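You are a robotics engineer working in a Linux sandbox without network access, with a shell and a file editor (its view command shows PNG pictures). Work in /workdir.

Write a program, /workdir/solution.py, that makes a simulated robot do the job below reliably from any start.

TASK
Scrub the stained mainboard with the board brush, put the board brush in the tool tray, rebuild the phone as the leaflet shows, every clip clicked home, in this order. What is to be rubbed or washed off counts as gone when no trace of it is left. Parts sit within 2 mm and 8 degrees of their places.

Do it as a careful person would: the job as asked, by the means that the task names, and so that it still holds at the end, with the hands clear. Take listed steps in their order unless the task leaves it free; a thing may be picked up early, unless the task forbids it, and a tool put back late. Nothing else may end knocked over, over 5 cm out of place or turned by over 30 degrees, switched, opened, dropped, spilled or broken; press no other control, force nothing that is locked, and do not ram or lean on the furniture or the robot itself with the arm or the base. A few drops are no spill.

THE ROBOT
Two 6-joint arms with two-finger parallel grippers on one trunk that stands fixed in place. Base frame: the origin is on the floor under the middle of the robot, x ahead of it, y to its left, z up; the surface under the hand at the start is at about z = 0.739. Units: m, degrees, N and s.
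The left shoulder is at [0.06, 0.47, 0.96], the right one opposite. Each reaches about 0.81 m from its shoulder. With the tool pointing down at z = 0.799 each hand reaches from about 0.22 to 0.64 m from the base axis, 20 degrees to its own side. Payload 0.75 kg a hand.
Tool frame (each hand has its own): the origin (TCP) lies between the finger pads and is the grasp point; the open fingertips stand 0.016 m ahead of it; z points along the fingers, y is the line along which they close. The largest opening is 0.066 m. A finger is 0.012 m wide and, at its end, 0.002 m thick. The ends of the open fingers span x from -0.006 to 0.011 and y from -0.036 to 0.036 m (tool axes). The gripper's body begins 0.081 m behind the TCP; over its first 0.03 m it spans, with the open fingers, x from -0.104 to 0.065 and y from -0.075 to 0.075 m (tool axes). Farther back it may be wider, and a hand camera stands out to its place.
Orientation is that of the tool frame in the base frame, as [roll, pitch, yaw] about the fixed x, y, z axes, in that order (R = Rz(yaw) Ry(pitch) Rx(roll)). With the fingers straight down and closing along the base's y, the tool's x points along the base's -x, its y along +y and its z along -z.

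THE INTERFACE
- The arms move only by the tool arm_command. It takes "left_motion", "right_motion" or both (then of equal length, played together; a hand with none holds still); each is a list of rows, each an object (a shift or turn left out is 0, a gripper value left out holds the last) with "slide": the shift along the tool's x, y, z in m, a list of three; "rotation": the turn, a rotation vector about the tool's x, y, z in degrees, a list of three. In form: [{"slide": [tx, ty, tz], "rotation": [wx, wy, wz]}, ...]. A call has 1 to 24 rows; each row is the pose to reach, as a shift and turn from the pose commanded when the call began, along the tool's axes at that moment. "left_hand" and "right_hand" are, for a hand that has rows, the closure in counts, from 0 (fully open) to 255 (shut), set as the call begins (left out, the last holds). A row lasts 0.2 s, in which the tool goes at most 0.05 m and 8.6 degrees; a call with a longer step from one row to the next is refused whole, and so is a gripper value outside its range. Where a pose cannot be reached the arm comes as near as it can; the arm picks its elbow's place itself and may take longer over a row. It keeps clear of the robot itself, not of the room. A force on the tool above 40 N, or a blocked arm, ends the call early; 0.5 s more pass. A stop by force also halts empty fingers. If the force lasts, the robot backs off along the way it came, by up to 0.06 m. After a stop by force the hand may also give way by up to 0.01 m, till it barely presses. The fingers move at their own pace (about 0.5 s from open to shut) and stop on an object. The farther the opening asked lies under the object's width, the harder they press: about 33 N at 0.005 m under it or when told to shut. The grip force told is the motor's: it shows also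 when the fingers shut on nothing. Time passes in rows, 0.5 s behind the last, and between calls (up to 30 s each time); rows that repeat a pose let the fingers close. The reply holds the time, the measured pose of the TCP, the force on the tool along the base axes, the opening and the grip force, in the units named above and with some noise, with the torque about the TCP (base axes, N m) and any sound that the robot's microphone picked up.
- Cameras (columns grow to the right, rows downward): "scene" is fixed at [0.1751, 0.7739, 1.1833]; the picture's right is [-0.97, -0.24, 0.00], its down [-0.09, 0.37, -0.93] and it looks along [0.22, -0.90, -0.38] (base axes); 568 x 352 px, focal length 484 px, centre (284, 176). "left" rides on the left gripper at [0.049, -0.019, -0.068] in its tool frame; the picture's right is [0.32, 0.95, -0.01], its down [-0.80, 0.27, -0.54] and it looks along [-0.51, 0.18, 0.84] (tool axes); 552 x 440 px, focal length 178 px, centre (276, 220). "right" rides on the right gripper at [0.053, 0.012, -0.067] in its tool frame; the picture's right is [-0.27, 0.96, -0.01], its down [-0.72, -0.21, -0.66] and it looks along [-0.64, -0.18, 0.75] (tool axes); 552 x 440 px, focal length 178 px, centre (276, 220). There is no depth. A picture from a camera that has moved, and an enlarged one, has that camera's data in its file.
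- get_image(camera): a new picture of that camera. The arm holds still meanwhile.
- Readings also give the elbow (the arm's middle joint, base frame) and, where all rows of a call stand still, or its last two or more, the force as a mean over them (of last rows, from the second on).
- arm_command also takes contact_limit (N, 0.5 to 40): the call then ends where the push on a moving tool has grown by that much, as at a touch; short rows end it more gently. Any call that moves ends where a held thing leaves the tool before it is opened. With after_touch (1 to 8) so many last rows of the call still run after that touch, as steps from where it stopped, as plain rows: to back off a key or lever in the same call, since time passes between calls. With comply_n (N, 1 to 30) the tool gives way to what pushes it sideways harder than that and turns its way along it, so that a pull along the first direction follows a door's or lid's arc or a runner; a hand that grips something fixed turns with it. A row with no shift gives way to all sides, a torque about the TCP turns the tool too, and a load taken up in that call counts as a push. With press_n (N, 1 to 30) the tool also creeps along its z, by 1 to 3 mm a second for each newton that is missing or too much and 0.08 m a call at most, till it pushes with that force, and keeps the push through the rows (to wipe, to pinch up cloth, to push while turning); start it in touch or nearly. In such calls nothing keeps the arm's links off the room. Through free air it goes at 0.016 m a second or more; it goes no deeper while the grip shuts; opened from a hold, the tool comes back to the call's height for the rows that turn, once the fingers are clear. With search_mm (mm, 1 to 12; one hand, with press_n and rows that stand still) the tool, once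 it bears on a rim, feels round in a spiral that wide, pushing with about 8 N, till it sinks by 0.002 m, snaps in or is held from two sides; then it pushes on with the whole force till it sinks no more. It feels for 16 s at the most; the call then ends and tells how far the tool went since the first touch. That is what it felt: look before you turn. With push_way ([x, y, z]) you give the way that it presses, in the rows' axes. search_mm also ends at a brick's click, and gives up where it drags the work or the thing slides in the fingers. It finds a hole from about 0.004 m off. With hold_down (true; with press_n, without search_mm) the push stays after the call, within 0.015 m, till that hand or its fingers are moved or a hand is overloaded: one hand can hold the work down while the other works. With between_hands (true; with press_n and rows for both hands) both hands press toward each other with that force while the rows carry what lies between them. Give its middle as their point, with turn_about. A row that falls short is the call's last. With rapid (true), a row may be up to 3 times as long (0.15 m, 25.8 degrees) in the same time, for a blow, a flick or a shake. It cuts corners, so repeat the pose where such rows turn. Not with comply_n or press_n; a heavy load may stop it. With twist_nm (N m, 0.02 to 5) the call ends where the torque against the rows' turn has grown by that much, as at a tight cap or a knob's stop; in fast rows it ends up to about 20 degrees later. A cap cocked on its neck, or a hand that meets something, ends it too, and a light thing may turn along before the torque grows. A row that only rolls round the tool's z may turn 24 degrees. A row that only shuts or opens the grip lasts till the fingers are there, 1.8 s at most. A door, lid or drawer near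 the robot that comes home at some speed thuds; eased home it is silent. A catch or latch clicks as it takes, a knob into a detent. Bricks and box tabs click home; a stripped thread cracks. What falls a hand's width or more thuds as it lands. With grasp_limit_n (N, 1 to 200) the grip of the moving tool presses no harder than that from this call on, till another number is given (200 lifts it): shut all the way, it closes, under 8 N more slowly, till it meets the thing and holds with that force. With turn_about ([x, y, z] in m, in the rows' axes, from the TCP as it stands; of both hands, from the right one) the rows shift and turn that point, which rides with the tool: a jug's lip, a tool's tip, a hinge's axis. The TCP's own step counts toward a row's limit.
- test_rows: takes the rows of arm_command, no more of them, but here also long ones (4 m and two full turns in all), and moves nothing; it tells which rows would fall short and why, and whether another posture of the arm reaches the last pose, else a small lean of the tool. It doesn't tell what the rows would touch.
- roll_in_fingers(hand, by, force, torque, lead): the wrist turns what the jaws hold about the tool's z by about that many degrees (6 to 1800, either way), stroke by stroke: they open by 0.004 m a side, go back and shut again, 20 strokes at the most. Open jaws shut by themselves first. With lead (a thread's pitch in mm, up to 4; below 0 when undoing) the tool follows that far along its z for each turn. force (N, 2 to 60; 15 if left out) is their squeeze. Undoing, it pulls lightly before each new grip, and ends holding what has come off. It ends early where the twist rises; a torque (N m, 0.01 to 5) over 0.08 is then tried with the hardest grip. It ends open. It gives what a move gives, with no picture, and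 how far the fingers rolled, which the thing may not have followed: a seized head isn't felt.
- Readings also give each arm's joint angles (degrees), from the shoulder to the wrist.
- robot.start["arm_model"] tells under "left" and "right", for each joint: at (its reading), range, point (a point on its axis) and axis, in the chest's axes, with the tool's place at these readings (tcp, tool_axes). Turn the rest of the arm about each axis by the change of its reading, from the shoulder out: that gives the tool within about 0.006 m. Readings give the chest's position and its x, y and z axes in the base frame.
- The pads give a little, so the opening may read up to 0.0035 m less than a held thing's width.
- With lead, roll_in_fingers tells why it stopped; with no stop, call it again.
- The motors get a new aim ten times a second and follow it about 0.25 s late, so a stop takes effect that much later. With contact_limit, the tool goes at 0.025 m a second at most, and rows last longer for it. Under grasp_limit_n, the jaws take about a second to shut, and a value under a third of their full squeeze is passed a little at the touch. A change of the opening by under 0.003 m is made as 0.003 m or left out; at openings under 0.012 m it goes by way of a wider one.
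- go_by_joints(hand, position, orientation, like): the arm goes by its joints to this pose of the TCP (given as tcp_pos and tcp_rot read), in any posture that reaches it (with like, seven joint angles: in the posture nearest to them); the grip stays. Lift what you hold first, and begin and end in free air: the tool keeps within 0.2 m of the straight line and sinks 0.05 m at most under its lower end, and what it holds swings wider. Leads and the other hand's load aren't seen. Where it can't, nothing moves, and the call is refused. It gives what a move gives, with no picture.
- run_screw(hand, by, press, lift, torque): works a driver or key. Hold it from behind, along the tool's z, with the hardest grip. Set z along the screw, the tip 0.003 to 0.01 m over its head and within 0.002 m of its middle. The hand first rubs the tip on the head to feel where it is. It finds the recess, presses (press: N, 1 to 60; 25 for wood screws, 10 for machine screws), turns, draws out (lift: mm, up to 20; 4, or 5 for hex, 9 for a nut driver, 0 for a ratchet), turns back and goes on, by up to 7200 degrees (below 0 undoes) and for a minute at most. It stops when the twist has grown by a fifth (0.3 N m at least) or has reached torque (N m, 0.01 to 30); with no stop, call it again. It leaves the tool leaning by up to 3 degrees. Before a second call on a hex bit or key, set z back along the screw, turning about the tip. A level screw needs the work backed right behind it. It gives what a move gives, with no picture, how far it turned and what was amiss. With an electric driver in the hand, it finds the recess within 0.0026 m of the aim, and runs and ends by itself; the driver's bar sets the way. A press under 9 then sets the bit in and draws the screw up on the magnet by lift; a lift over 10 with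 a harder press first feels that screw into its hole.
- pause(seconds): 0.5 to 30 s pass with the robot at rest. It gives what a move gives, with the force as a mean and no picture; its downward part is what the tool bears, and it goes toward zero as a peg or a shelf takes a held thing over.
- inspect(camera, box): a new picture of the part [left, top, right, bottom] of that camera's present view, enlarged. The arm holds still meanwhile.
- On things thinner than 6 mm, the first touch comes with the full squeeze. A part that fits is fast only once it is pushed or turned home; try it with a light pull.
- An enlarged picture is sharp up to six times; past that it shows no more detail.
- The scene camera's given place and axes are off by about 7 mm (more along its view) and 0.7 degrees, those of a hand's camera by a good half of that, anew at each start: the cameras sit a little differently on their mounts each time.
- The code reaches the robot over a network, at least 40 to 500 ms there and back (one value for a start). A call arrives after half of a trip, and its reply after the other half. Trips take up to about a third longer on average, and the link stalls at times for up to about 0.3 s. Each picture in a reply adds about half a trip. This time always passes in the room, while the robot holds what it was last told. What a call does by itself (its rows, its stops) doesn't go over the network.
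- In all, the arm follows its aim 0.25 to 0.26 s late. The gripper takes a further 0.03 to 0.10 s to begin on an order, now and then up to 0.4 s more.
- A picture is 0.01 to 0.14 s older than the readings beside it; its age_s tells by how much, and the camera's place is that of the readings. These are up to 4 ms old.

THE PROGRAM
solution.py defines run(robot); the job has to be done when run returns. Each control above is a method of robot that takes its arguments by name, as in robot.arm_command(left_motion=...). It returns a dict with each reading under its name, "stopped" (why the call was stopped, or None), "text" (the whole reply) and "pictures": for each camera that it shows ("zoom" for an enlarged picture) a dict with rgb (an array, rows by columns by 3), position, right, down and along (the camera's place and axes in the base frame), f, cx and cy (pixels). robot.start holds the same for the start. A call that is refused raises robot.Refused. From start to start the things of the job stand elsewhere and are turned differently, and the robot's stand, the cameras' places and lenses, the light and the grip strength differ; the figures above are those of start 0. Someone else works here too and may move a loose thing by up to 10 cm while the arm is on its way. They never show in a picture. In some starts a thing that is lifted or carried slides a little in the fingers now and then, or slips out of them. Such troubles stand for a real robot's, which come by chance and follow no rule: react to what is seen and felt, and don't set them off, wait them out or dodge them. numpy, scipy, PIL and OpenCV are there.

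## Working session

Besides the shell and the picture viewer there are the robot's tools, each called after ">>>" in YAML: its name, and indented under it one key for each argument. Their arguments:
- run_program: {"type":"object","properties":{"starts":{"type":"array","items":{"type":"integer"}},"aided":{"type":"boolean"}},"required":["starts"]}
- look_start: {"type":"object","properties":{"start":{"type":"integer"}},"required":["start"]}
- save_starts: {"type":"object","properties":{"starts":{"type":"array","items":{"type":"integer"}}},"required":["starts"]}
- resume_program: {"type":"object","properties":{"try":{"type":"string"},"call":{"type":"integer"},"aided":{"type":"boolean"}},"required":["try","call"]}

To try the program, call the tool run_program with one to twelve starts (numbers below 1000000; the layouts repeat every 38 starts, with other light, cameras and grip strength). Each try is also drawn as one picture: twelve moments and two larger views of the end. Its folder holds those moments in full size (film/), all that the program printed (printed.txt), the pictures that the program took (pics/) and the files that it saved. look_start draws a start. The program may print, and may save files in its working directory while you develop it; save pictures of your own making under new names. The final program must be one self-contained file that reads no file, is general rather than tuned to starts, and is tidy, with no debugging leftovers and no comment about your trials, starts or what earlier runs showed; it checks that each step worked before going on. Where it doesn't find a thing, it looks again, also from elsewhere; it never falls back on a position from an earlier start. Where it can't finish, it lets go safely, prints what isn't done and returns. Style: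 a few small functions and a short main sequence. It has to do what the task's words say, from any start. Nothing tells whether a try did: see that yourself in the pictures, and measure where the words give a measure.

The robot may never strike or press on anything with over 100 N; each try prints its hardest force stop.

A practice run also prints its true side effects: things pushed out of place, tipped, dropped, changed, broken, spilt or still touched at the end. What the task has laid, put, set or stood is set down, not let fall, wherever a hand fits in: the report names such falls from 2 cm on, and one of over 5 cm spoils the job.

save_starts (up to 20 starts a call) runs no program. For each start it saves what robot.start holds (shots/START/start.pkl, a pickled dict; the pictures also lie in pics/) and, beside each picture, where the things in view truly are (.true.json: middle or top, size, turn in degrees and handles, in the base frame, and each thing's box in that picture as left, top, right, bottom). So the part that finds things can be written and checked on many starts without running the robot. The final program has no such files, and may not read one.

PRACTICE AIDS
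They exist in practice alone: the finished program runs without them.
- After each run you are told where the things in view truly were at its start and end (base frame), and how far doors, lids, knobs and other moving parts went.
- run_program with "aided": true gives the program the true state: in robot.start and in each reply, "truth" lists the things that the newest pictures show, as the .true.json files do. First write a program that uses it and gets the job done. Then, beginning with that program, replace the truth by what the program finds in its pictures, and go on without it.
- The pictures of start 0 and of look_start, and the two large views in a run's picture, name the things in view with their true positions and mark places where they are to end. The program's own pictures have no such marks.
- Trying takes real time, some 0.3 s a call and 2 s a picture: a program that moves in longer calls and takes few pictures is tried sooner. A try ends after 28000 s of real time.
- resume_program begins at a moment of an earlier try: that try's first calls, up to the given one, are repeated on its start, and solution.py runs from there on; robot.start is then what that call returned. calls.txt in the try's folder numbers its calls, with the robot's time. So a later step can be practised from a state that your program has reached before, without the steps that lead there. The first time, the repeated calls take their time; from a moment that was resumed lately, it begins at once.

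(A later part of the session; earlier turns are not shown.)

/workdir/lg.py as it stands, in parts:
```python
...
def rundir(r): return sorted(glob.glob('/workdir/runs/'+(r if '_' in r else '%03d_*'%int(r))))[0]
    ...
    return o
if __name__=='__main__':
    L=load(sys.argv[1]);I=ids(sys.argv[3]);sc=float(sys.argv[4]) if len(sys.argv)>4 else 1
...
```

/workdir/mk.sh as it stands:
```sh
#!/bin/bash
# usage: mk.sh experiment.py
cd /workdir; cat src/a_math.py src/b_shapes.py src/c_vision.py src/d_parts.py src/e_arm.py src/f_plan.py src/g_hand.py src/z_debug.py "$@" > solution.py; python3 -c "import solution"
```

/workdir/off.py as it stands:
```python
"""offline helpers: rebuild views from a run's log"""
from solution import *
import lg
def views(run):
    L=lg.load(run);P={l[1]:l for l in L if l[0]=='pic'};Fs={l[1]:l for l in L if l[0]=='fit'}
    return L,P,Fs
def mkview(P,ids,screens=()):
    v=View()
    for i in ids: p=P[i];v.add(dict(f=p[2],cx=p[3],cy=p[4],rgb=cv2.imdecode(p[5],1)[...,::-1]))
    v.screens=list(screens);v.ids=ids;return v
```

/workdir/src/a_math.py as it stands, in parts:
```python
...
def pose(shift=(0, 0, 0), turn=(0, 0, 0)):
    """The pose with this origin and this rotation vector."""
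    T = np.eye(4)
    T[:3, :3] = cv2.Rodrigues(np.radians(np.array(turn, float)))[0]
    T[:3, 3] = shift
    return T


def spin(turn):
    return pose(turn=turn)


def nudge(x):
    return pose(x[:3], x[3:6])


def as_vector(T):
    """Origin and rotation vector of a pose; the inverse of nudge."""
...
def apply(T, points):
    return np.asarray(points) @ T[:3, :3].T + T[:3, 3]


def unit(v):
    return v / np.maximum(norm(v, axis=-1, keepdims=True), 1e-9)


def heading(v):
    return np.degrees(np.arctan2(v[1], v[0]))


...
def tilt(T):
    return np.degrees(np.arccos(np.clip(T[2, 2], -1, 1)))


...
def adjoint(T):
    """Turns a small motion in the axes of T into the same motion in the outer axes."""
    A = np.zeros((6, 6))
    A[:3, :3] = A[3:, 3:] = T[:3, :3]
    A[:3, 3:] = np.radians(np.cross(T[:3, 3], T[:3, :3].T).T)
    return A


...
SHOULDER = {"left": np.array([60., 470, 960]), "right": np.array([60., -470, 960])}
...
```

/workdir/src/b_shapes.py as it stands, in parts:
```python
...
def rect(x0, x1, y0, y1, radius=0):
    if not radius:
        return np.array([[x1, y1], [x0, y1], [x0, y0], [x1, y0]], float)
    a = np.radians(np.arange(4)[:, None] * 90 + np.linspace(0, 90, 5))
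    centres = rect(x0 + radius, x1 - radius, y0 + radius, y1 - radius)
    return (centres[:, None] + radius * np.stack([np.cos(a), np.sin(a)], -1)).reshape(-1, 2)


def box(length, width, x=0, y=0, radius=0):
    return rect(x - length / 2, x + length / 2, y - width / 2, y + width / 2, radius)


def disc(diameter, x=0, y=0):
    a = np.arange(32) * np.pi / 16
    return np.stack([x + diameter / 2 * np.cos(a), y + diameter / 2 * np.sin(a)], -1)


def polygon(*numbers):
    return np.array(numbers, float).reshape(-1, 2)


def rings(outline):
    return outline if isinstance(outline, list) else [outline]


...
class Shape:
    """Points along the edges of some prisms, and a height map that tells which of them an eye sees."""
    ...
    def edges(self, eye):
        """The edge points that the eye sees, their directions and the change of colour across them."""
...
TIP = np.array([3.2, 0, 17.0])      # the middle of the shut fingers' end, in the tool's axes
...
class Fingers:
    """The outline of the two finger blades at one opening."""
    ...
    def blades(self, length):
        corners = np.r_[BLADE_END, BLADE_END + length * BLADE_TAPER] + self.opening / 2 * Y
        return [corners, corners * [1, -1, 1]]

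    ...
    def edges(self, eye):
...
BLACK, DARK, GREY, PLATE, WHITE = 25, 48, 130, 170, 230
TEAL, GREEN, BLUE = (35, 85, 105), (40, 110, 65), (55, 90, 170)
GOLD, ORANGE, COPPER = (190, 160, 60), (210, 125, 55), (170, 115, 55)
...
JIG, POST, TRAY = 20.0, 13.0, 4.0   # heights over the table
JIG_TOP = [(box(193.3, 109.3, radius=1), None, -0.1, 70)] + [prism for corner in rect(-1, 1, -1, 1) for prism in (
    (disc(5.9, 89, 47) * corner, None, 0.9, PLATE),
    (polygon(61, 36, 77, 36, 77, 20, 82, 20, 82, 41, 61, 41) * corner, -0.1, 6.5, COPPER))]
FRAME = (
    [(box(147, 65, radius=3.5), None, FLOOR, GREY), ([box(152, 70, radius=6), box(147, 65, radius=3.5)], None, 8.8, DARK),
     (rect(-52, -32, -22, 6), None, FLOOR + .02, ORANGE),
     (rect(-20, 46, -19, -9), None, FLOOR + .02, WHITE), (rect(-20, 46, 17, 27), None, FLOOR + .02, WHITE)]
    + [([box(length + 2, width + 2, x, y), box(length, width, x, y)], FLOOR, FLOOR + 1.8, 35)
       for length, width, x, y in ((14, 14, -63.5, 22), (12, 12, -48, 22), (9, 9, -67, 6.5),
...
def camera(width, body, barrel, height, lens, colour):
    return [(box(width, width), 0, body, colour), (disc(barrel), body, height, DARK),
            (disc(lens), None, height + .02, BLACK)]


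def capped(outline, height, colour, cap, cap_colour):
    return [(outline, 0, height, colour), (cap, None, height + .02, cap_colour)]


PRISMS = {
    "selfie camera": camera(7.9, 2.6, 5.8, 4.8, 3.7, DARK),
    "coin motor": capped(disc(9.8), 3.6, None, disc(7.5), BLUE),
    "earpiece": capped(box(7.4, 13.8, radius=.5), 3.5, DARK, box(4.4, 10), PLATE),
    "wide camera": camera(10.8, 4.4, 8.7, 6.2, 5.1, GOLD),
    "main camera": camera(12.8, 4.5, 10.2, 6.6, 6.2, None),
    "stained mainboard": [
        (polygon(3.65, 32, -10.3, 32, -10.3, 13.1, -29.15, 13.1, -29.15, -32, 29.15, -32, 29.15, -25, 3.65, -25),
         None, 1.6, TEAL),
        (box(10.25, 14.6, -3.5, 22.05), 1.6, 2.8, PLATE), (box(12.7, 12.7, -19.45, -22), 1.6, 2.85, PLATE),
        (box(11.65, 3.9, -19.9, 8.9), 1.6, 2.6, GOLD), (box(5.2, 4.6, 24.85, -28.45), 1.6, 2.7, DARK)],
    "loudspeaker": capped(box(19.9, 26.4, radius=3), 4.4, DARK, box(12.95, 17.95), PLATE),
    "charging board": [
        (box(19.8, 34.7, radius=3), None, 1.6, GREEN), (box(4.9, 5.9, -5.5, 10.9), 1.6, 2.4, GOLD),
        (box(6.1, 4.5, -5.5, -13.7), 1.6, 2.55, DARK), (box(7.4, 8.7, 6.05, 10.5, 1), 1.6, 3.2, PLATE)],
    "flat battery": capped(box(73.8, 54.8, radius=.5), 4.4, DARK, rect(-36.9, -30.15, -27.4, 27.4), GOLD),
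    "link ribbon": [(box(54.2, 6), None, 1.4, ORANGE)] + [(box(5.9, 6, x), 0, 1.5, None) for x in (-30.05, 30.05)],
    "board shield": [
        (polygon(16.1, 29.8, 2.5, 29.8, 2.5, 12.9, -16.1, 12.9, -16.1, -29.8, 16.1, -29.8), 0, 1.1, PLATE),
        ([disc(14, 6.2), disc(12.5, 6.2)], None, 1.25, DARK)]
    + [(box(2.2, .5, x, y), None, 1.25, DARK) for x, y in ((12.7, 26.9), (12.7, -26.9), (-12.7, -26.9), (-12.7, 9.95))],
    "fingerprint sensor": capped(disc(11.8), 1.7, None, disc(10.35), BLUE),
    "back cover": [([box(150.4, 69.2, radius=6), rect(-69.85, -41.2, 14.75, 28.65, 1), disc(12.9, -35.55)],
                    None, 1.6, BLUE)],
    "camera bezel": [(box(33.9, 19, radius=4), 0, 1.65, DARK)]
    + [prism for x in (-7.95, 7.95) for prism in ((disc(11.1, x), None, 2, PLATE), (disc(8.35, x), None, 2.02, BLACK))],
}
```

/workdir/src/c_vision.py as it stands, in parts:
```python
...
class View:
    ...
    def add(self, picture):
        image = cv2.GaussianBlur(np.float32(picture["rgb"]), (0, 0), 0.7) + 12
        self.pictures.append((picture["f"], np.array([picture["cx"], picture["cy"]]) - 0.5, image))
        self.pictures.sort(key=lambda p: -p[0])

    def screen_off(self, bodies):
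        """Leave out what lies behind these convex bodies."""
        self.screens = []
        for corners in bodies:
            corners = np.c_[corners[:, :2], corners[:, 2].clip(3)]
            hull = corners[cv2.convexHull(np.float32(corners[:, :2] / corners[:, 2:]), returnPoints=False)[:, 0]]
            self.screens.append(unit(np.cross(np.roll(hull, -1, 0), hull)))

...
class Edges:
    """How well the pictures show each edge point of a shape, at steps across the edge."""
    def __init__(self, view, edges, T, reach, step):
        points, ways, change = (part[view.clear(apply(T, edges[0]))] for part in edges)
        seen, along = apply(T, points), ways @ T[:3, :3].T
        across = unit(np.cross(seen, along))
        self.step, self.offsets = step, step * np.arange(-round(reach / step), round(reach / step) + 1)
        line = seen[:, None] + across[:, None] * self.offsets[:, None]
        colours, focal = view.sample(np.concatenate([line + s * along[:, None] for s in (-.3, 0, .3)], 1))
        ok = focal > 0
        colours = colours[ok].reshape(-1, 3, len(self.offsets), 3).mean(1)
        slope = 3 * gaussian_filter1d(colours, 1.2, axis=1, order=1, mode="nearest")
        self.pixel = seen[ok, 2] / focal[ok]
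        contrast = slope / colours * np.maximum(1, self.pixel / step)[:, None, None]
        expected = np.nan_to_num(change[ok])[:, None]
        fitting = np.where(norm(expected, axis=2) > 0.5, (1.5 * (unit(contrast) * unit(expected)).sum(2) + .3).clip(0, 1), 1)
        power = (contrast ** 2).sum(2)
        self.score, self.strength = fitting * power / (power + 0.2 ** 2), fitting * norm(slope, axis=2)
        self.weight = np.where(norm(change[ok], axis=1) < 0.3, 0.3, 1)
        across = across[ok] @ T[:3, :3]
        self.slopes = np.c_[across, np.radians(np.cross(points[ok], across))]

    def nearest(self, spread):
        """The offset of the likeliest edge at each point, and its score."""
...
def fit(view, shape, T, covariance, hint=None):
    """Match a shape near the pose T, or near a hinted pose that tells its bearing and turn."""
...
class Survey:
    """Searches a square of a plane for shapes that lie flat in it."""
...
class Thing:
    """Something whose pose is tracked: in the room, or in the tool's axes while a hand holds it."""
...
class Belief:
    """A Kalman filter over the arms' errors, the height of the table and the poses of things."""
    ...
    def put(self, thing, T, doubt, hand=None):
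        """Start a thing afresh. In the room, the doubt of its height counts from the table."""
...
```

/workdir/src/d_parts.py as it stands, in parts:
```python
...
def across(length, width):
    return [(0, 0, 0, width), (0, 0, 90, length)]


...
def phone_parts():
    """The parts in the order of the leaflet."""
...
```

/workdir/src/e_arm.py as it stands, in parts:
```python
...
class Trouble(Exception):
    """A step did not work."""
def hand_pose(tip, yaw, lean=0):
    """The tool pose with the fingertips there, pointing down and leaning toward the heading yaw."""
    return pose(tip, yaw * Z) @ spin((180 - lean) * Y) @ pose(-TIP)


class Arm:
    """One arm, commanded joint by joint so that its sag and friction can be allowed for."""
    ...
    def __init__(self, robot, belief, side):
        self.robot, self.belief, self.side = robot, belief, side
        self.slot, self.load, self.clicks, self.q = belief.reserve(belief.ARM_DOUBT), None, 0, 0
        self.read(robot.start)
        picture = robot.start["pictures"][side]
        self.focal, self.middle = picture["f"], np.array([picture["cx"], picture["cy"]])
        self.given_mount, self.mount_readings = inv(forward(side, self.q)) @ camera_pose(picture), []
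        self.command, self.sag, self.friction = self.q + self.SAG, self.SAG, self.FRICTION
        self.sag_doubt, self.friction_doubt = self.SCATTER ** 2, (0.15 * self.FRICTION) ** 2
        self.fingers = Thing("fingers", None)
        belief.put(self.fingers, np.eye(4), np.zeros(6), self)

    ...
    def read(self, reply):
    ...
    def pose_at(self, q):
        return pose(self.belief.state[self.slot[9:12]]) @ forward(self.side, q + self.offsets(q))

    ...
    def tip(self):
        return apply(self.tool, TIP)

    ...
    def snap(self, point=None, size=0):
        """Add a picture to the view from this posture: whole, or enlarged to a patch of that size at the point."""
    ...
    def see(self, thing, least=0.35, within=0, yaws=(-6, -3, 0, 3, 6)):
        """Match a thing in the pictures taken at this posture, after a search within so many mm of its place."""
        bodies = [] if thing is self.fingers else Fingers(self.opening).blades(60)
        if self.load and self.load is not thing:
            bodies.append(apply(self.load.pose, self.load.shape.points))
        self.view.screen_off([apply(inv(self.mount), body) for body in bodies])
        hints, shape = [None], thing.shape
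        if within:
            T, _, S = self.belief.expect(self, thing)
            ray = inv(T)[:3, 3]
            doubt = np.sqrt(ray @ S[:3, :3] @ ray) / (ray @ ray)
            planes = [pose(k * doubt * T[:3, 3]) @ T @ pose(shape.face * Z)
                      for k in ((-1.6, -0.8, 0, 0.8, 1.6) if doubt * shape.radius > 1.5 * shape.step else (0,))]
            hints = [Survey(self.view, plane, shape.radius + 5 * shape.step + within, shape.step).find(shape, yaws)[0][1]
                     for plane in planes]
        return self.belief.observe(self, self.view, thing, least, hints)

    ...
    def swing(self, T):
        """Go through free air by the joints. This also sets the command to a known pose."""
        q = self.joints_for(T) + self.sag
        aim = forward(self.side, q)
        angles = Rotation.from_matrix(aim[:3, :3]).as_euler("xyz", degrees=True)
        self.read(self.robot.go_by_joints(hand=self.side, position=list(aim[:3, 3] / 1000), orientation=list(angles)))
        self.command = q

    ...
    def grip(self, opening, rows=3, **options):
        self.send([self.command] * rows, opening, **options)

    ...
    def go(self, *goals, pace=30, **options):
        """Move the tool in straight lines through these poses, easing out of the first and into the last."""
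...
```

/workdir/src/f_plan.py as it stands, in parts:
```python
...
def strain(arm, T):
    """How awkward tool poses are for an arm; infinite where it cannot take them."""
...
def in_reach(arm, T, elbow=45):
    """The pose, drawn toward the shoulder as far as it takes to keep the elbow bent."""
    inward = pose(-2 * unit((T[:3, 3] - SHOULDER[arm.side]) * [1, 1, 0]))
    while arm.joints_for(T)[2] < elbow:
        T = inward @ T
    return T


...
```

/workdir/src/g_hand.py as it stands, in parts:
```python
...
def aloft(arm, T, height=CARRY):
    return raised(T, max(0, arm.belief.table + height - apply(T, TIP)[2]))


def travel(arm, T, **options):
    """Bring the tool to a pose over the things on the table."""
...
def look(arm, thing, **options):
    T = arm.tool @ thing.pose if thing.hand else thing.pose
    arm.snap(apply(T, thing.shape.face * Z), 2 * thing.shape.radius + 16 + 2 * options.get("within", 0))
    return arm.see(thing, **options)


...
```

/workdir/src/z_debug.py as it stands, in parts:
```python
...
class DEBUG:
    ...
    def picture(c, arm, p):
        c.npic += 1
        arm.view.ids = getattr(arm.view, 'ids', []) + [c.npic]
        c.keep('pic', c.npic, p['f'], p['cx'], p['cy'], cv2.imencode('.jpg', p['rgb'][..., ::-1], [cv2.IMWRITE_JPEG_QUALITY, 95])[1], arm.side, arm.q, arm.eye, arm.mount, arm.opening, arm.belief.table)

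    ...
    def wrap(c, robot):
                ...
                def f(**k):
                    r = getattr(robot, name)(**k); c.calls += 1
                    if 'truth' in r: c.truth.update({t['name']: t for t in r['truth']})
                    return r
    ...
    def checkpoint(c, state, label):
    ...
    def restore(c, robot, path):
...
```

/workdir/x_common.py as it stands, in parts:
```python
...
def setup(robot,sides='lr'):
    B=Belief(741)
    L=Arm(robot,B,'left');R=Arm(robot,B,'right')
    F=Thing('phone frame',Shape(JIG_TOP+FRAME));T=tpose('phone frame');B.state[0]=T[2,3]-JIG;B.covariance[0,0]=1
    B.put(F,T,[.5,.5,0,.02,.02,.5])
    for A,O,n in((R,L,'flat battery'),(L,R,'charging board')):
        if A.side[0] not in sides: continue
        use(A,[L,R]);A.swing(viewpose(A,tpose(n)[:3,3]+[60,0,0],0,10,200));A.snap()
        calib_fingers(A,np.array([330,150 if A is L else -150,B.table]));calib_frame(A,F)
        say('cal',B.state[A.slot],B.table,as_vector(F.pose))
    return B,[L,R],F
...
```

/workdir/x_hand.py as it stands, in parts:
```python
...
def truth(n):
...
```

View /workdir/v/a.png

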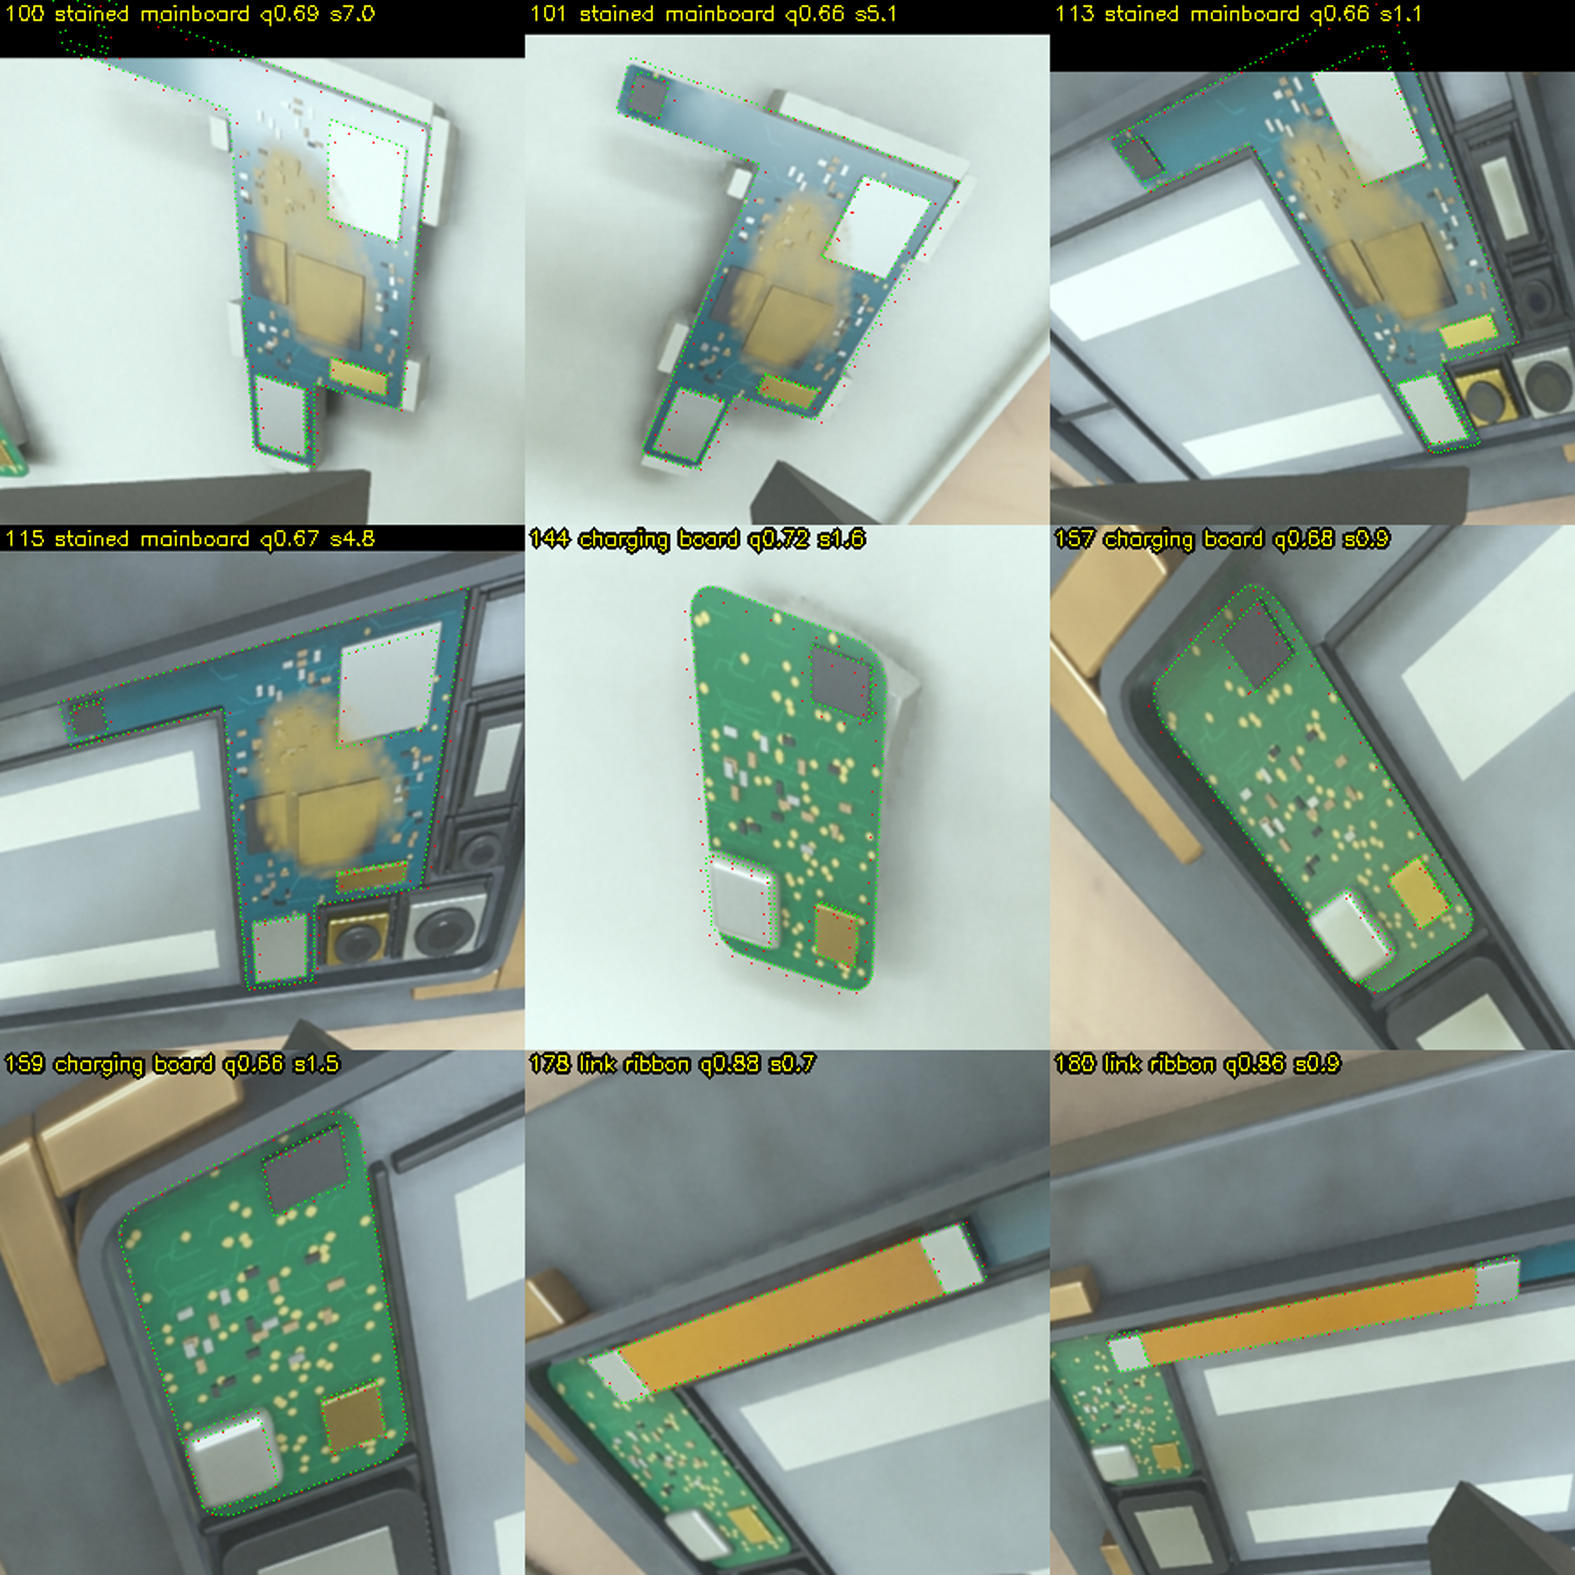

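```bash
cd /workdir && cat > ba.py <<'E'
"""python3 ba.py 'part,part' run run ... : refine part models from logged views"""
from off import *
import sys,glob
def tagged(sh):
    """per point: sparse derivative wrt params"""
    names=[];D=[];pts=[]
    for k,(outline,foot,top,_) in enumerate(sh.prisms):
        for r,ring in enumerate(rings(outline)):
            sides=np.roll(ring,-1,0)-ring;ends=np.cumsum(norm(sides,axis=1));along=np.arange(sh.step/2,ends[-1],sh.step);i=np.searchsorted(ends,along)
            flat=ring[i]+sides[i]+unit(sides[i])*(along-ends[i])[:,None];lo,hi=ring.min(0),ring.max(0)
            for lv,z in ([('top',top)] if foot is None else [('top',top),('foot',foot)]):
                for p,s in zip(flat,i):
                    d={(k,0,lv,z):Z}
                    if len(ring)<=12:
                        a=int(abs(sides[s][0])>abs(sides[s][1]));d[(k,r,'xy'[a],round(ring[s][a],2))]=np.eye(3)[a]
                    else:
                        for a in (0,1):
                            t=(p[a]-lo[a])/(hi[a]-lo[a]);d[(k,r,'xy'[a],round(lo[a],2))]=np.eye(3)[a]*(1-t);d[(k,r,'xy'[a],round(hi[a],2))]=np.eye(3)[a]*t
                    D.append(d)
    names=sorted({n for d in D for n in d});M=np.zeros((len(D),3,len(names)))
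    for i,d in enumerate(D):
        for n,v in d.items(): M[i,:,names.index(n)]=v
    return names,M
def episodes(run,name):
    L,P,Fs=views(run);cks=sorted(int(f.split('ck')[-1][:-4]) for f in glob.glob(lg.rundir(run)+'/ck*.pkl'))
    out=[];cur=[];calls=0;last=None;frames={}
    for l in L:
        if l[0]=='move': calls=l[1]
        if l[0]!='fit': continue
        if l[2]=='phone frame' and l[8]>.5: frames[l[3][0]]=l[5]@nudge(l[7])
        if l[2]!=name: continue
        if l[13] or (cur and (l[6][0,0]>.5 or l[11]!=cur[-1]['side'])):
            if len(cur)>1: out.append(cur)
            cur=[]
        if l[13] or l[8]<.4: continue
        if not cur:
            st=DEBUG.restore(None,lg.rundir(run)+'/ck%d.pkl'%max(c for c in cks if c<=calls));arms=st[1] if len(st)>2 else st[0].arms
        A=[a for a in arms if a.side==l[11]][0];fr=frames.get(l[3][0])
        eye=inv(fr) if fr is not None else pose(-A.belief.table*Z)@A.pose_at(l[12])@A.mount
        if cur and (fr is not None)!=cur[0]['inframe']: continue
        cur.append(dict(view=mkview(P,l[3],l[4]),T=l[5]@nudge(l[7]),eye=eye,inframe=fr is not None,side=l[11],n=l[1],run=run))
    if len(cur)>1: out.append(cur)
    return out
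def adjust(name,runs):
    sh=Shape(PRISMS[name]);names,M=tagged(sh);E=[e for r in runs for e in episodes(r,name)];n=len(names)
    N=n+6*len(E);H=np.diag(np.r_[np.ones(n)/.6**2,np.full(6*len(E),1e-4)]);g=np.zeros(N);W0=[]
    index={tuple(p):i for i,p in enumerate(sh.points)}
    for k,e in enumerate(E):
        W=e[0]['eye']@e[0]['T'];W0.append(W)
        for o in e:
            q,m,_=fit(o['view'],sh,o['T'],np.diag([.3,.3,.3,.3,.3,.3])**2+np.pad(4*np.outer(*[unit(inv(o['T'])[:3,3])]*2),(0,3)));T=o['T']@nudge(m)
            vis=sh.edges(inv(T)[:3,3]);ed=Edges(o['view'],vis,T,.7,.08);off,sc=ed.nearest(.4)
            ii=[index[tuple(p)] for p in ed.points];Jp=np.einsum('ia,iap->ip',ed.slopes[:,:3],M[ii])
            w=sc*ed.weight/(1+(off/.35)**2)**2/(.1**2*5/sh.step)
            J=np.c_[Jp,ed.slopes];h=J.T@(J*w[:,None]);b=J.T@(w*off)
            Ad=adjoint(inv(T));C=Ad@(np.diag([.08]*3+[.02]*3 if o['inframe'] else [.15]*3+[.07]*3)**2)@Ad.T+np.diag([0,0,0,.1,.1,.1])**2;I=inv(C)
            r0=as_vector(inv(T)@inv(o['eye'])@W)     # m - r0 - dW ~ N(0,C)
            h=np.pad(h,(0,6));b=np.pad(b,(0,6));Jr=np.c_[np.zeros((6,n)),np.eye(6),-np.eye(6)];h+=Jr.T@I@Jr;b+=Jr.T@I@r0
            keep=np.r_[:n,n+6:n+12];el=np.r_[n:n+6];K=h[np.ix_(keep,el)]@inv(h[np.ix_(el,el)])
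            at=np.r_[:n,n+6*k:n+6*k+6];H[np.ix_(at,at)]+=h[np.ix_(keep,keep)]-K@h[np.ix_(el,keep)];g[at]+=b[keep]-K@b[el]
    x=np.linalg.solve(H,g);print('==',name)
    z=np.mean([x[i] for i,m in enumerate(names) if m[2]=='top' and abs(m[3]-sh.face)<.3] or [0])
    for k in sorted({m[:2] for m in names}): print('  ',k,*['%s %.2f>%.2f'%(m[2],m[3],m[3]+x[i]-z*(len(m[2])>1)) for i,m in enumerate(names) if m[:2]==k])
    for k,e in enumerate(E):
        W=W0[k]@nudge(x[n+6*k:n+6*k+6])@pose(z*Z)
        print('   ep',e[0]['run'],e[0]['n'],len(e),*(('frame',W[:3,3],'%.1f'%heading(W[:,0])) if e[0]['inframe'] else ('z %.2f'%W[2,3],)),'tilt %.1f'%tilt(W))
if __name__=='__main__':
    for s in sys.argv[1].split(','):
        for nm in PRISMS:
            if s in nm: adjust(nm,sys.argv[2:])
E
python3 - <<'E'
p='/workdir/src/c_vision.py';s=open(p).read()
s=s.replace('''        across = across[ok] @ T[:3, :3]
        self.slopes = np.c_[across, np.radians(np.cross(points[ok], across))]''','''        self.points, across = points[ok], across[ok] @ T[:3, :3]
        self.slopes = np.c_[across, np.radians(np.cross(self.points, across))]''')
open(p,'w').write(s)
E
./mk.sh x_common.py x6.py; time python3 ba.py ' ,loudspeaker,earpiece' 029_start35 029_start36
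```

```text
== selfie camera
   (0, 0) foot 0.00>0.30 top 2.60>2.60 x -3.95>-3.89 x 3.95>3.90 y -3.95>-3.95 y 3.95>3.89
   (1, 0) foot 2.60>2.69 top 4.80>4.79 x -2.90>-2.94 x 2.90>2.94 y -2.90>-2.97 y 2.90>2.99
   (2, 0) top 4.82>4.82 x -1.85>-1.87 x 1.85>1.87 y -1.85>-1.81 y 1.85>1.86
   ep 029_start35 17 4 z 13.39 tilt 0.4
   ep 029_start36 17 4 z 14.05 tilt 1.2
== coin motor
   (0, 0) foot 0.00>-0.26 top 3.60>3.50 x -4.90>-4.89 x 4.90>4.87 y -4.90>-4.81 y 4.90>4.85
   (1, 0) top 3.62>3.72 x -3.75>-3.80 x 3.75>3.82 y -3.75>-3.84 y 3.75>3.80
   ep 029_start35 59 2 frame [-66.57 -23.8    3.45] 162.3 tilt 5.9
   ep 029_start36 31 4 z 12.80 tilt 2.6
== wide camera
   (0, 0) foot 0.00>0.00 top 4.40>4.40 x -5.40>-5.35 x 5.40>5.38 y -5.40>-5.23 y 5.40>5.35
   (1, 0) foot 4.40>4.54 top 6.20>6.16 x -4.35>-4.40 x 4.35>4.38 y -4.35>-4.40 y 4.35>4.36
   (2, 0) top 6.22>6.42 x -2.55>-2.60 x 2.55>2.59 y -2.55>-2.61 y 2.55>2.53
   ep 029_start35 84 4 z 4.61 tilt 1.2
   ep 029_start35 103 2 frame [-47.54  21.67   4.66] 179.9 tilt 2.0
   ep 029_start35 108 2 frame [-47.74  22.09   3.54] 179.7 tilt 2.4
   ep 029_start36 60 4 z 9.96 tilt 0.6
   ep 029_start36 73 2 frame [-48.23  21.62   4.8 ] 179.2 tilt 2.4
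   ep 029_start36 78 2 frame [-47.86  21.9    3.64] 179.3 tilt 0.4
== main camera
   (0, 0) foot 0.00>0.00 top 4.50>4.50 x -6.40>-6.31 x 6.40>6.39 y -6.40>-6.30 y 6.40>6.32
   (1, 0) foot 4.50>4.75 top 6.60>6.48 x -5.10>-5.17 x 5.10>5.16 y -5.10>-5.15 y 5.10>5.10
   (2, 0) top 6.62>6.81 x -3.10>-3.11 x 3.10>3.05 y -3.10>-3.03 y 3.10>3.06
   ep 029_start35 111 4 z -0.83 tilt 1.2
   ep 029_start35 124 2 frame [-63.22  22.18   4.62] 178.9 tilt 1.6
   ep 029_start35 129 2 frame [-63.4   21.94   3.37] 179.3 tilt 1.1
   ep 029_start36 81 4 z 0.45 tilt 0.1
   ep 029_start36 94 2 frame [-63.5   22.24   4.79] -179.6 tilt 1.6
== stained mainboard
   (0, 0) top 1.60>1.60 x -29.15>-29.20 x -10.30>-10.38 x 3.65>3.71 x 29.15>29.42 y -32.00>-32.18 y -25.00>-25.15 y 13.10>13.29 y 32.00>32.17
   (1, 0) foot 1.60>2.07 top 2.60>2.66 x -25.72>-26.03 x -14.08>-14.21 y 6.95>7.02 y 10.85>10.97
   (2, 0) foot 1.60>1.73 top 2.70>2.86 x 22.25>22.39 x 27.45>27.87 y -30.75>-31.06 y -26.15>-26.31
   (3, 0) foot 1.60>2.56 top 2.80>2.80 x -8.62>-8.75 x 1.62>1.76 y 14.75>14.86 y 29.35>29.89
   (4, 0) foot 1.60>1.81 top 2.85>2.79 x -25.80>-25.99 x -13.10>-13.24 y -28.35>-28.55 y -15.65>-15.85
   ep 029_start36 100 4 z 14.97 tilt 0.1
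   ep 029_start36 113 2 frame [-29.64   0.01   4.05] 0.1 tilt 0.3
   ep 029_start36 118 2 frame [-29.67   0.02   3.77] 0.2 tilt 0.3
== charging board
   (0, 0) top 1.60>1.60 x -9.90>-9.90 x 9.90>9.90 y -17.35>-17.41 y 17.35>17.40
   (1, 0) foot 1.60>2.36 top 2.40>2.48 x -7.95>-8.03 x -3.05>-2.95 y 7.95>7.92 y 13.85>13.95
   (2, 0) foot 1.60>1.68 top 2.55>2.43 x -8.55>-8.52 x -2.45>-2.44 y -15.95>-16.05 y -11.45>-11.42
   (3, 0) foot 1.60>1.55 top 3.20>3.10 x 2.35>2.30 x 9.75>9.73 y 6.15>6.22 y 14.85>14.79
   ep 029_start36 144 4 z 13.68 tilt 0.2
   ep 029_start36 157 2 frame [ 62.43 -14.24   3.71] -0.6 tilt 0.3
   ep 029_start36 162 2 frame [ 63.41 -13.97   3.74] 0.1 tilt 0.5
== flat battery
   (0, 0) foot 0.00>0.00 top 4.40>4.35 x -36.90>-37.23 x 36.90>37.68 y -27.40>-27.76 y 27.40>27.80
   (1, 0) top 4.42>4.47 x -36.90>-37.17 x -30.15>-30.33 y -27.40>-27.76 y 27.40>27.72
   ep 029_start35 153 4 z 11.90 tilt 0.2
   ep 029_start35 166 2 frame [13.42  3.32  4.63] 0.0 tilt 2.1
== link ribbon
   (0, 0) top 1.40>1.31 x -27.10>-27.16 x 27.10>27.24 y -3.00>-3.04 y 3.00>3.01
   (1, 0) foot 0.00>0.06 top 1.50>1.54 x -33.00>-33.08 x -27.10>-27.17 y -3.00>-2.94 y 3.00>2.97
   (2, 0) foot 0.00>0.07 top 1.50>1.55 x 27.10>27.14 x 33.00>33.03 y -3.00>-2.98 y 3.00>2.98
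   ep 029_start35 169 4 z 12.65 tilt 0.8
   ep 029_start35 191 2 z 22.59 tilt 10.3
   ep 029_start36 165 4 z 12.86 tilt 1.1
   ep 029_start36 178 2 frame [ 26.38 -28.22   7.34] 0.3 tilt 1.5
   ep 029_start36 185 2 frame [ 25.32 -29.71   9.85] -0.4 tilt 6.7
== board shield
   (0, 0) foot 0.00>-0.05 top 1.10>0.96 x -16.10>-16.32 x 2.50>2.50 x 16.10>16.08 y -29.80>-29.91 y 12.90>12.94 y 29.80>29.82
   (1, 0) top 1.25>1.30 x -0.80>-0.81 x 13.20>13.15 y -7.00>-6.96 y 7.00>6.97
   (1, 1) x -0.05>-0.12 x 12.45>12.46 y -6.25>-6.27 y 6.25>6.29
   (2, 0) top 1.25>1.39 x 11.60>11.94 y 26.65>26.70 y 27.15>27.17
   (3, 0) top 1.25>1.22 x 11.60>11.88 y -27.15>-27.24 y -26.65>-26.59
   (4, 0) top 1.25>1.15 x -13.80>-13.97 y -27.15>-27.29 y -26.65>-26.62
   (5, 0) top 1.25>1.32 x -13.80>-13.90 y 9.70>9.73 y 10.20>10.24
   ep 029_start35 194 4 z 13.91 tilt 0.4
== fingerprint sensor
   (0, 0) foot 0.00>-0.02 top 1.70>1.70 x -5.90>-5.68 x 5.90>5.68 y -5.90>-5.62 y 5.90>5.62
   (1, 0) top 1.72>1.72 x -5.18>-5.03 x 5.18>5.02 y -5.18>-4.99 y 5.18>4.99
   ep 029_start35 200 4 z 13.43 tilt 0.4
   ep 029_start36 188 4 z 12.99 tilt 3.1
   ep 029_start36 203 2 frame [-35.32  -0.04   7.12] 14.9 tilt 1.6
   ep 029_start36 208 2 frame [-35.31   0.51   7.1 ] 14.7 tilt 1.8
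== back cover
   (0, 0) top 1.60>1.60 x -75.20>-75.43 x 75.20>75.24 y -34.60>-35.15 y 34.60>34.98
   (0, 1) x -69.85>-70.01 x -41.20>-41.10 y 14.75>14.81 y 28.65>28.96
   (0, 2) x -42.00>-41.90 x -29.10>-28.94 y -6.45>-6.62 y 6.45>6.42
   ep 029_start35 215 4 z 15.88 tilt 0.3
== camera bezel
   (0, 0) foot 0.00>0.31 top 1.65>1.65 x -16.95>-16.96 x 16.95>16.99 y -9.50>-9.47 y 9.50>9.56
   (1, 0) top 2.00>1.98 x -13.50>-13.61 x -2.40>-2.37 y -5.55>-5.61 y 5.55>5.59
   (2, 0) top 2.00>2.01 x 2.40>2.38 x 13.50>13.61 y -5.55>-5.61 y 5.55>5.59
   (3, 0) top 2.02>2.09 x -12.12>-12.13 x -3.78>-3.87 y -4.18>-4.13 y 4.18>4.09
   (4, 0) top 2.02>2.13 x 3.78>3.86 x 12.12>12.11 y -4.18>-4.11 y 4.18>4.09
   ep 029_start35 232 4 z 13.46 tilt 1.0
== loudspeaker
   (0, 0) foot 0.00>0.01 top 4.40>4.35 x -9.95>-9.96 x 9.95>10.01 y -13.20>-13.30 y 13.20>13.30
   (1, 0) top 4.42>4.47 x -6.48>-6.57 x 6.48>6.52 y -8.98>-9.04 y 8.98>9.04
   ep 029_start35 132 4 z 13.81 tilt 0.2
   ep 029_start35 145 2 frame [62.66 18.16  4.77] -179.6 tilt 1.6
   ep 029_start35 150 2 frame [62.25 18.26  3.86] -179.6 tilt 2.7
   ep 029_start36 121 4 z 13.02 tilt 0.0
   ep 029_start36 136 2 frame [62.67 18.18  4.72] 179.7 tilt 0.2
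   ep 029_start36 141 2 frame [62.55 18.42  3.46] -179.8 tilt 0.3
== earpiece
   (0, 0) foot 0.00>0.09 top 3.50>3.47 x -3.70>-3.66 x 3.70>3.71 y -6.90>-6.89 y 6.90>6.88
   (1, 0) top 3.52>3.55 x -2.20>-2.25 x 2.20>2.20 y -5.00>-5.02 y 5.00>5.03
   ep 029_start35 63 4 z 13.79 tilt 0.3
   ep 029_start35 76 2 frame [-66.68  -8.13   3.93] -0.0 tilt 6.8
   ep 029_start35 81 2 frame [-66.47  -8.5    3.25] 0.0 tilt 1.9
   ep 029_start36 37 4 z 13.40 tilt 0.7
   ep 029_start36 52 2 frame [-66.73  -7.82   3.58] 0.9 tilt 2.5
   ep 029_start36 57 2 frame [-66.77  -8.28   3.64] 0.1 tilt 1.5
real	0m6.038s
user	0m9.522s
sys	0m0.402s
```

```bash
cd /workdir && python3 - <<'E'
p='src/b_shapes.py';s=open(p).read()
a=s.index('PRISMS = {')
s=s[:a]+'''PRISMS = {
    "selfie camera": camera(7.85, 2.6, 5.9, 4.8, 3.7, DARK),
    "coin motor": capped(disc(9.8), 3.6, None, disc(7.6), BLUE),
    "earpiece": capped(box(7.4, 13.8, radius=.5), 3.5, DARK, box(4.45, 10.05), PLATE),
    "wide camera": camera(10.75, 4.4, 8.75, 6.3, 5.15, GOLD),
    "main camera": camera(12.7, 4.5, 10.3, 6.6, 6.15, None),
    "stained mainboard": [
        (polygon(3.65, 32.2, -10.45, 32.2, -10.45, 13.3, -29.35, 13.3, -29.35, -32.2, 29.35, -32.2, 29.35, -25.2,
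                 3.65, -25.2), None, 2.1, TEAL),
        (box(10.5, 15, -3.6, 22.4), None, 3.3, PLATE), (box(12.8, 12.8, -19.7, -22.2), None, 3.3, PLATE),
        (box(11.85, 3.95, -20.2, 9), None, 3.15, GOLD), (box(5.5, 4.75, 25.05, -28.7), 2.1, 3.3, DARK)],
    "loudspeaker": capped(box(20, 26.6, radius=3), 4.45, DARK, box(13.1, 18.1), PLATE),
    "charging board": [
        (box(19.85, 34.85, radius=3), None, 2, GREEN), (box(5.05, 6, -5.5, 10.95), None, 2.9, GOLD),
        (box(6.1, 4.6, -5.5, -13.75), 2, 2.85, DARK), (box(7.4, 8.6, 6.05, 10.5, 1), 2, 3.5, PLATE)],
    "flat battery": capped(box(74.6, 55.4, radius=.5), 4.4, DARK, rect(-37.3, -30.45, -27.7, 27.7), GOLD),
    "link ribbon": [(box(54.3, 6), None, 1.35, ORANGE)] + [(box(5.9, 6, x), 0, 1.55, None) for x in (-30.1, 30.1)],
    "board shield": [
        (polygon(16.2, 29.85, 2.6, 29.85, 2.6, 12.95, -16.2, 12.95, -16.2, -29.85, 16.2, -29.85), 0, 1, PLATE),
        ([disc(13.95, 6.3), disc(12.55, 6.3)], None, 1.3, DARK)]
    + [(box(2, .55, x, y), None, 1.3, DARK) for x, y in ((12.9, 26.9), (12.9, -26.9), (-12.7, -26.9), (-12.7, 10))],
    "fingerprint sensor": capped(disc(11.4), 1.7, None, disc(10.05), BLUE),
    "back cover": [([box(150.6, 69.6, radius=6), rect(-69.95, -41.1, 14.8, 28.9, 1), disc(13, -35.4)],
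                    None, 1.6, BLUE)],
    "camera bezel": [(box(33.95, 19, radius=4), 0.2, 1.65, DARK)]
    + [prism for x in (-8, 8) for prism in ((disc(11.2, x), None, 2, PLATE), (disc(8.25, x), None, 2.1, BLACK))],
}
'''
open(p,'w').write(s)
p='src/z_debug.py';s=open(p).read()
s=s.replace("arm.opening, arm.belief.table)","arm.opening, arm.belief.table, arm.belief.state[arm.slot])")
open(p,'w').write(s)
p='src/e_arm.py';s=open(p).read()
s=s.replace('''            hints = [Survey(self.view, plane, shape.radius + 5 * shape.step + within, shape.step).find(shape, yaws)[0][1]
                     for plane in planes]''','''            hints += [Survey(self.view, plane, shape.radius + 5 * shape.step + within, shape.step).find(shape, yaws)[0][1]
                      for plane in planes]''')
s=s.replace('''        self.fingers = Thing("fingers", None)''','''        self.fingers, self.parked = Thing("fingers", None), False''')
open(p,'w').write(s)
E
cat > src/h_bench.py <<'E'


# --------------------------------------------------------------- the bench

def overlook(arm, point, distance, turn=0, least_lean=0):
    """A tool pose that points at the point from this far away, leaning as little as the arm's reach allows."""
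    yaw = heading(point - SHOULDER[arm.side])
    options = np.array([hand_pose(point, yaw, lean) @ spin(turn * Z) @ pose([-8, 0, -distance])
                        for lean in range(least_lean, 60, 5)])
    return in_reach(arm, options[np.argmin(strain(arm, options) + np.arange(len(options)) / 4)], 30)


class Scan:
    """Sharp pictures of a square of the table, kept to be searched."""

    def __init__(self, arm, centre, distance, turn=0):
        self.centre, self.half = np.r_[centre[:2], arm.belief.table], 0.43 * (distance + 85)
        travel(arm, overlook(arm, self.centre, distance, turn), opening=66)
        arm.snap()
        for corner in box(self.half, self.half):
            arm.snap(self.centre + [*corner, 0], 1.3 * self.half)
        self.view, self.eye = arm.view, arm.eye
        self.view.screen_off([apply(inv(arm.mount), blade) for blade in Fingers(66).blades(60)])

    def find(self, shape, height, yaws, count=1):
        """The best places for a shape that stands so high over the table, as (likeness, pose)."""
        plane = inv(self.eye) @ pose(self.centre + (height + shape.face) * Z)
        survey = Survey(self.view, plane, self.half + shape.radius, np.clip(shape.radius / 30, 0.55, 2))
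        return [(likeness, self.eye @ T) for likeness, T in survey.find(shape, yaws, count)]


class Bench:
    """The two arms and what they know of the things before them."""

    def __init__(self, robot):
        self.belief = Belief(739)
        self.arms = [Arm(robot, self.belief, side) for side in ("left", "right")]
        self.phone, self.parts, self.scans = Thing("phone frame", Shape(JIG_TOP + FRAME)), phone_parts(), []

    def use(self, arm):
        """Take the other arm out of the way."""
        for other in self.arms:
            if other is not arm and not other.parked:
                if other.tip[2] < self.belief.table + 120:
                    other.go(aloft(other, other.tool), in_reach(other, aloft(other, other.tool, 130)))
                other.swing(hand_pose(SHOULDER[other.side] * [1, .85, 1] + [270, 0, -30], 0))
            other.parked = other is not arm
        return arm

    def find_phone(self, arm):
        for centre in ((470, -50), (450, -250), (450, 150)):
            scan = Scan(arm, centre, 300)
            for likeness, T in scan.find(self.phone.shape, JIG, range(0, 360, 4), 2):
                DEBUG.say("phone?", likeness, as_vector(T))
                self.belief.put(self.phone, T, [30, 30, 0, .02, .02, 5])
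                travel(arm, overlook(arm, T[:3, 3], 170))
                if look(arm, self.phone, least=0.55, within=40, yaws=np.add.outer([0, 180], [-6, -3, 0, 3, 6]).ravel()):
                    return
        raise Trouble("the phone frame is not to be seen")

    def calibrate(self, arm):
        """Learn where the camera sits from its view of the fingers, and the joints' errors from views of the phone."""
        for opening in (66, 33.13, 8.02):
            arm.grip(opening)
            arm.fingers.shape = Fingers(opening - 0.1)
            for side in (-1, 1) if opening > 30 else (0,):
                arm.snap(apply(arm.tool, TIP + [0, side * opening / 2, -5]), 45)
            arm.see(arm.fingers)
        good = 0
        for distance, turn, lean in 2 * [(130, 0, 10), (90, 70, 0), (70, -60, 15), (70, 0, 35), (60, 0, -10)]:
            travel(arm, overlook(arm, self.phone.pose[:3, 3], distance if good else 130, turn, lean), opening=66)
            for x in (-45, 45):
                arm.snap(apply(self.phone.pose, x * X), 120)
            good += arm.see(self.phone, 0.55, within=40) > 0
            if good == 5:
                return
        raise Trouble(f"the {arm.side} camera does not make out the phone frame")

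    def survey(self, arm, turn=0):
        side = np.sign(SHOULDER[arm.side][1])
        for x, y in ((340, 140), (620, 140), (620, 420), (340, 420)):
            self.scans.append(Scan(self.use(arm), (x, side * y - 30), 300, turn))

    def get_bearings(self):
        for arm in self.arms[::-1]:
            self.use(arm).swing(overlook(arm, np.array([470, -50, self.belief.table]), 250))
            if self.phone.pose is None:
                self.find_phone(arm)
            travel(arm, overlook(arm, np.r_[330, 0.32 * SHOULDER[arm.side][1], self.belief.table], 90))
            self.calibrate(arm)
            DEBUG.say("cal", self.belief.state[arm.slot], self.belief.table, as_vector(self.phone.pose))
            self.survey(arm)
        self.phone.shape = Shape(FRAME)
E
cat > x_common.py <<'E'

say=DEBUG.say
def tpose(n):
    t=DEBUG.truth[n];return pose(np.r_[t['centre'][:2],t['foot_top_z'][0]]*1000,t['yaw']*Z)
def rel(n):
    t=DEBUG.truth[n];return np.round(as_vector(inv(tpose('phone frame'))@tpose(n))[[0,1,2,5]],1),'tilt',t['tilt'],'h',round(1000*(t['foot_top_z'][1]-t['foot_top_z'][0]))
E
cat > x7.py <<'E'

def run(robot):
    robot=DEBUG.wrap(robot);b=Bench(robot);b.get_bearings();say('true',as_vector(tpose('phone frame')),'t',b.arms[0].reply['time_s'],time.process_time())
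    DEBUG.keep('scans',[(s.view.ids,s.view.screens,s.eye,s.centre,s.half) for s in b.scans],DEBUG.truth)
    DEBUG.checkpoint((b,0),'surveyed');say(list(DEBUG.truth))
    F=tpose('phone frame')
    for A in b.arms:
        for n in ('main camera','wide camera','board brush','tool tray'):
            if n not in DEBUG.truth: continue
            T=tpose(n);p=T[:3,3]
            if (p[1]>0)!=(A.side=='left'): continue
            b.use(A)
            for turn,lean in ((-50,0),(50,20)):
                travel(A,overlook(A,p,55 if 'camera' in n else 90,turn,lean))
                if 'camera' in n: A.snap(p+3*Z,40)
                elif 'brush' in n: A.snap(apply(T,[-35,0,8]),130);A.snap(apply(T,[60,0,8]),70)
                else: A.snap(p,260)
            say(n,'pics to',DEBUG.npic,DEBUG.truth[n]['tilt'],DEBUG.truth[n]['foot_top_z'])
    A=[a for a in b.arms if not a.parked][0];yaw=DEBUG.truth['stained mainboard']['yaw']+90
    p=F[:3,3]+spin(yaw*Z)[:3,0]*330+[0,0,100]
    A.go(aloft(A,A.tool,150));A.swing(hand_pose([380,0,1000],heading(p-[380,0,0]),50));A.snap(p,420);say('leaflet',DEBUG.npic)
E
sed -i 's#src/g_hand.py#src/g_hand.py src/h_bench.py#' mk.sh; ./mk.sh x_common.py x7.py
```

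```text
(no output)
```

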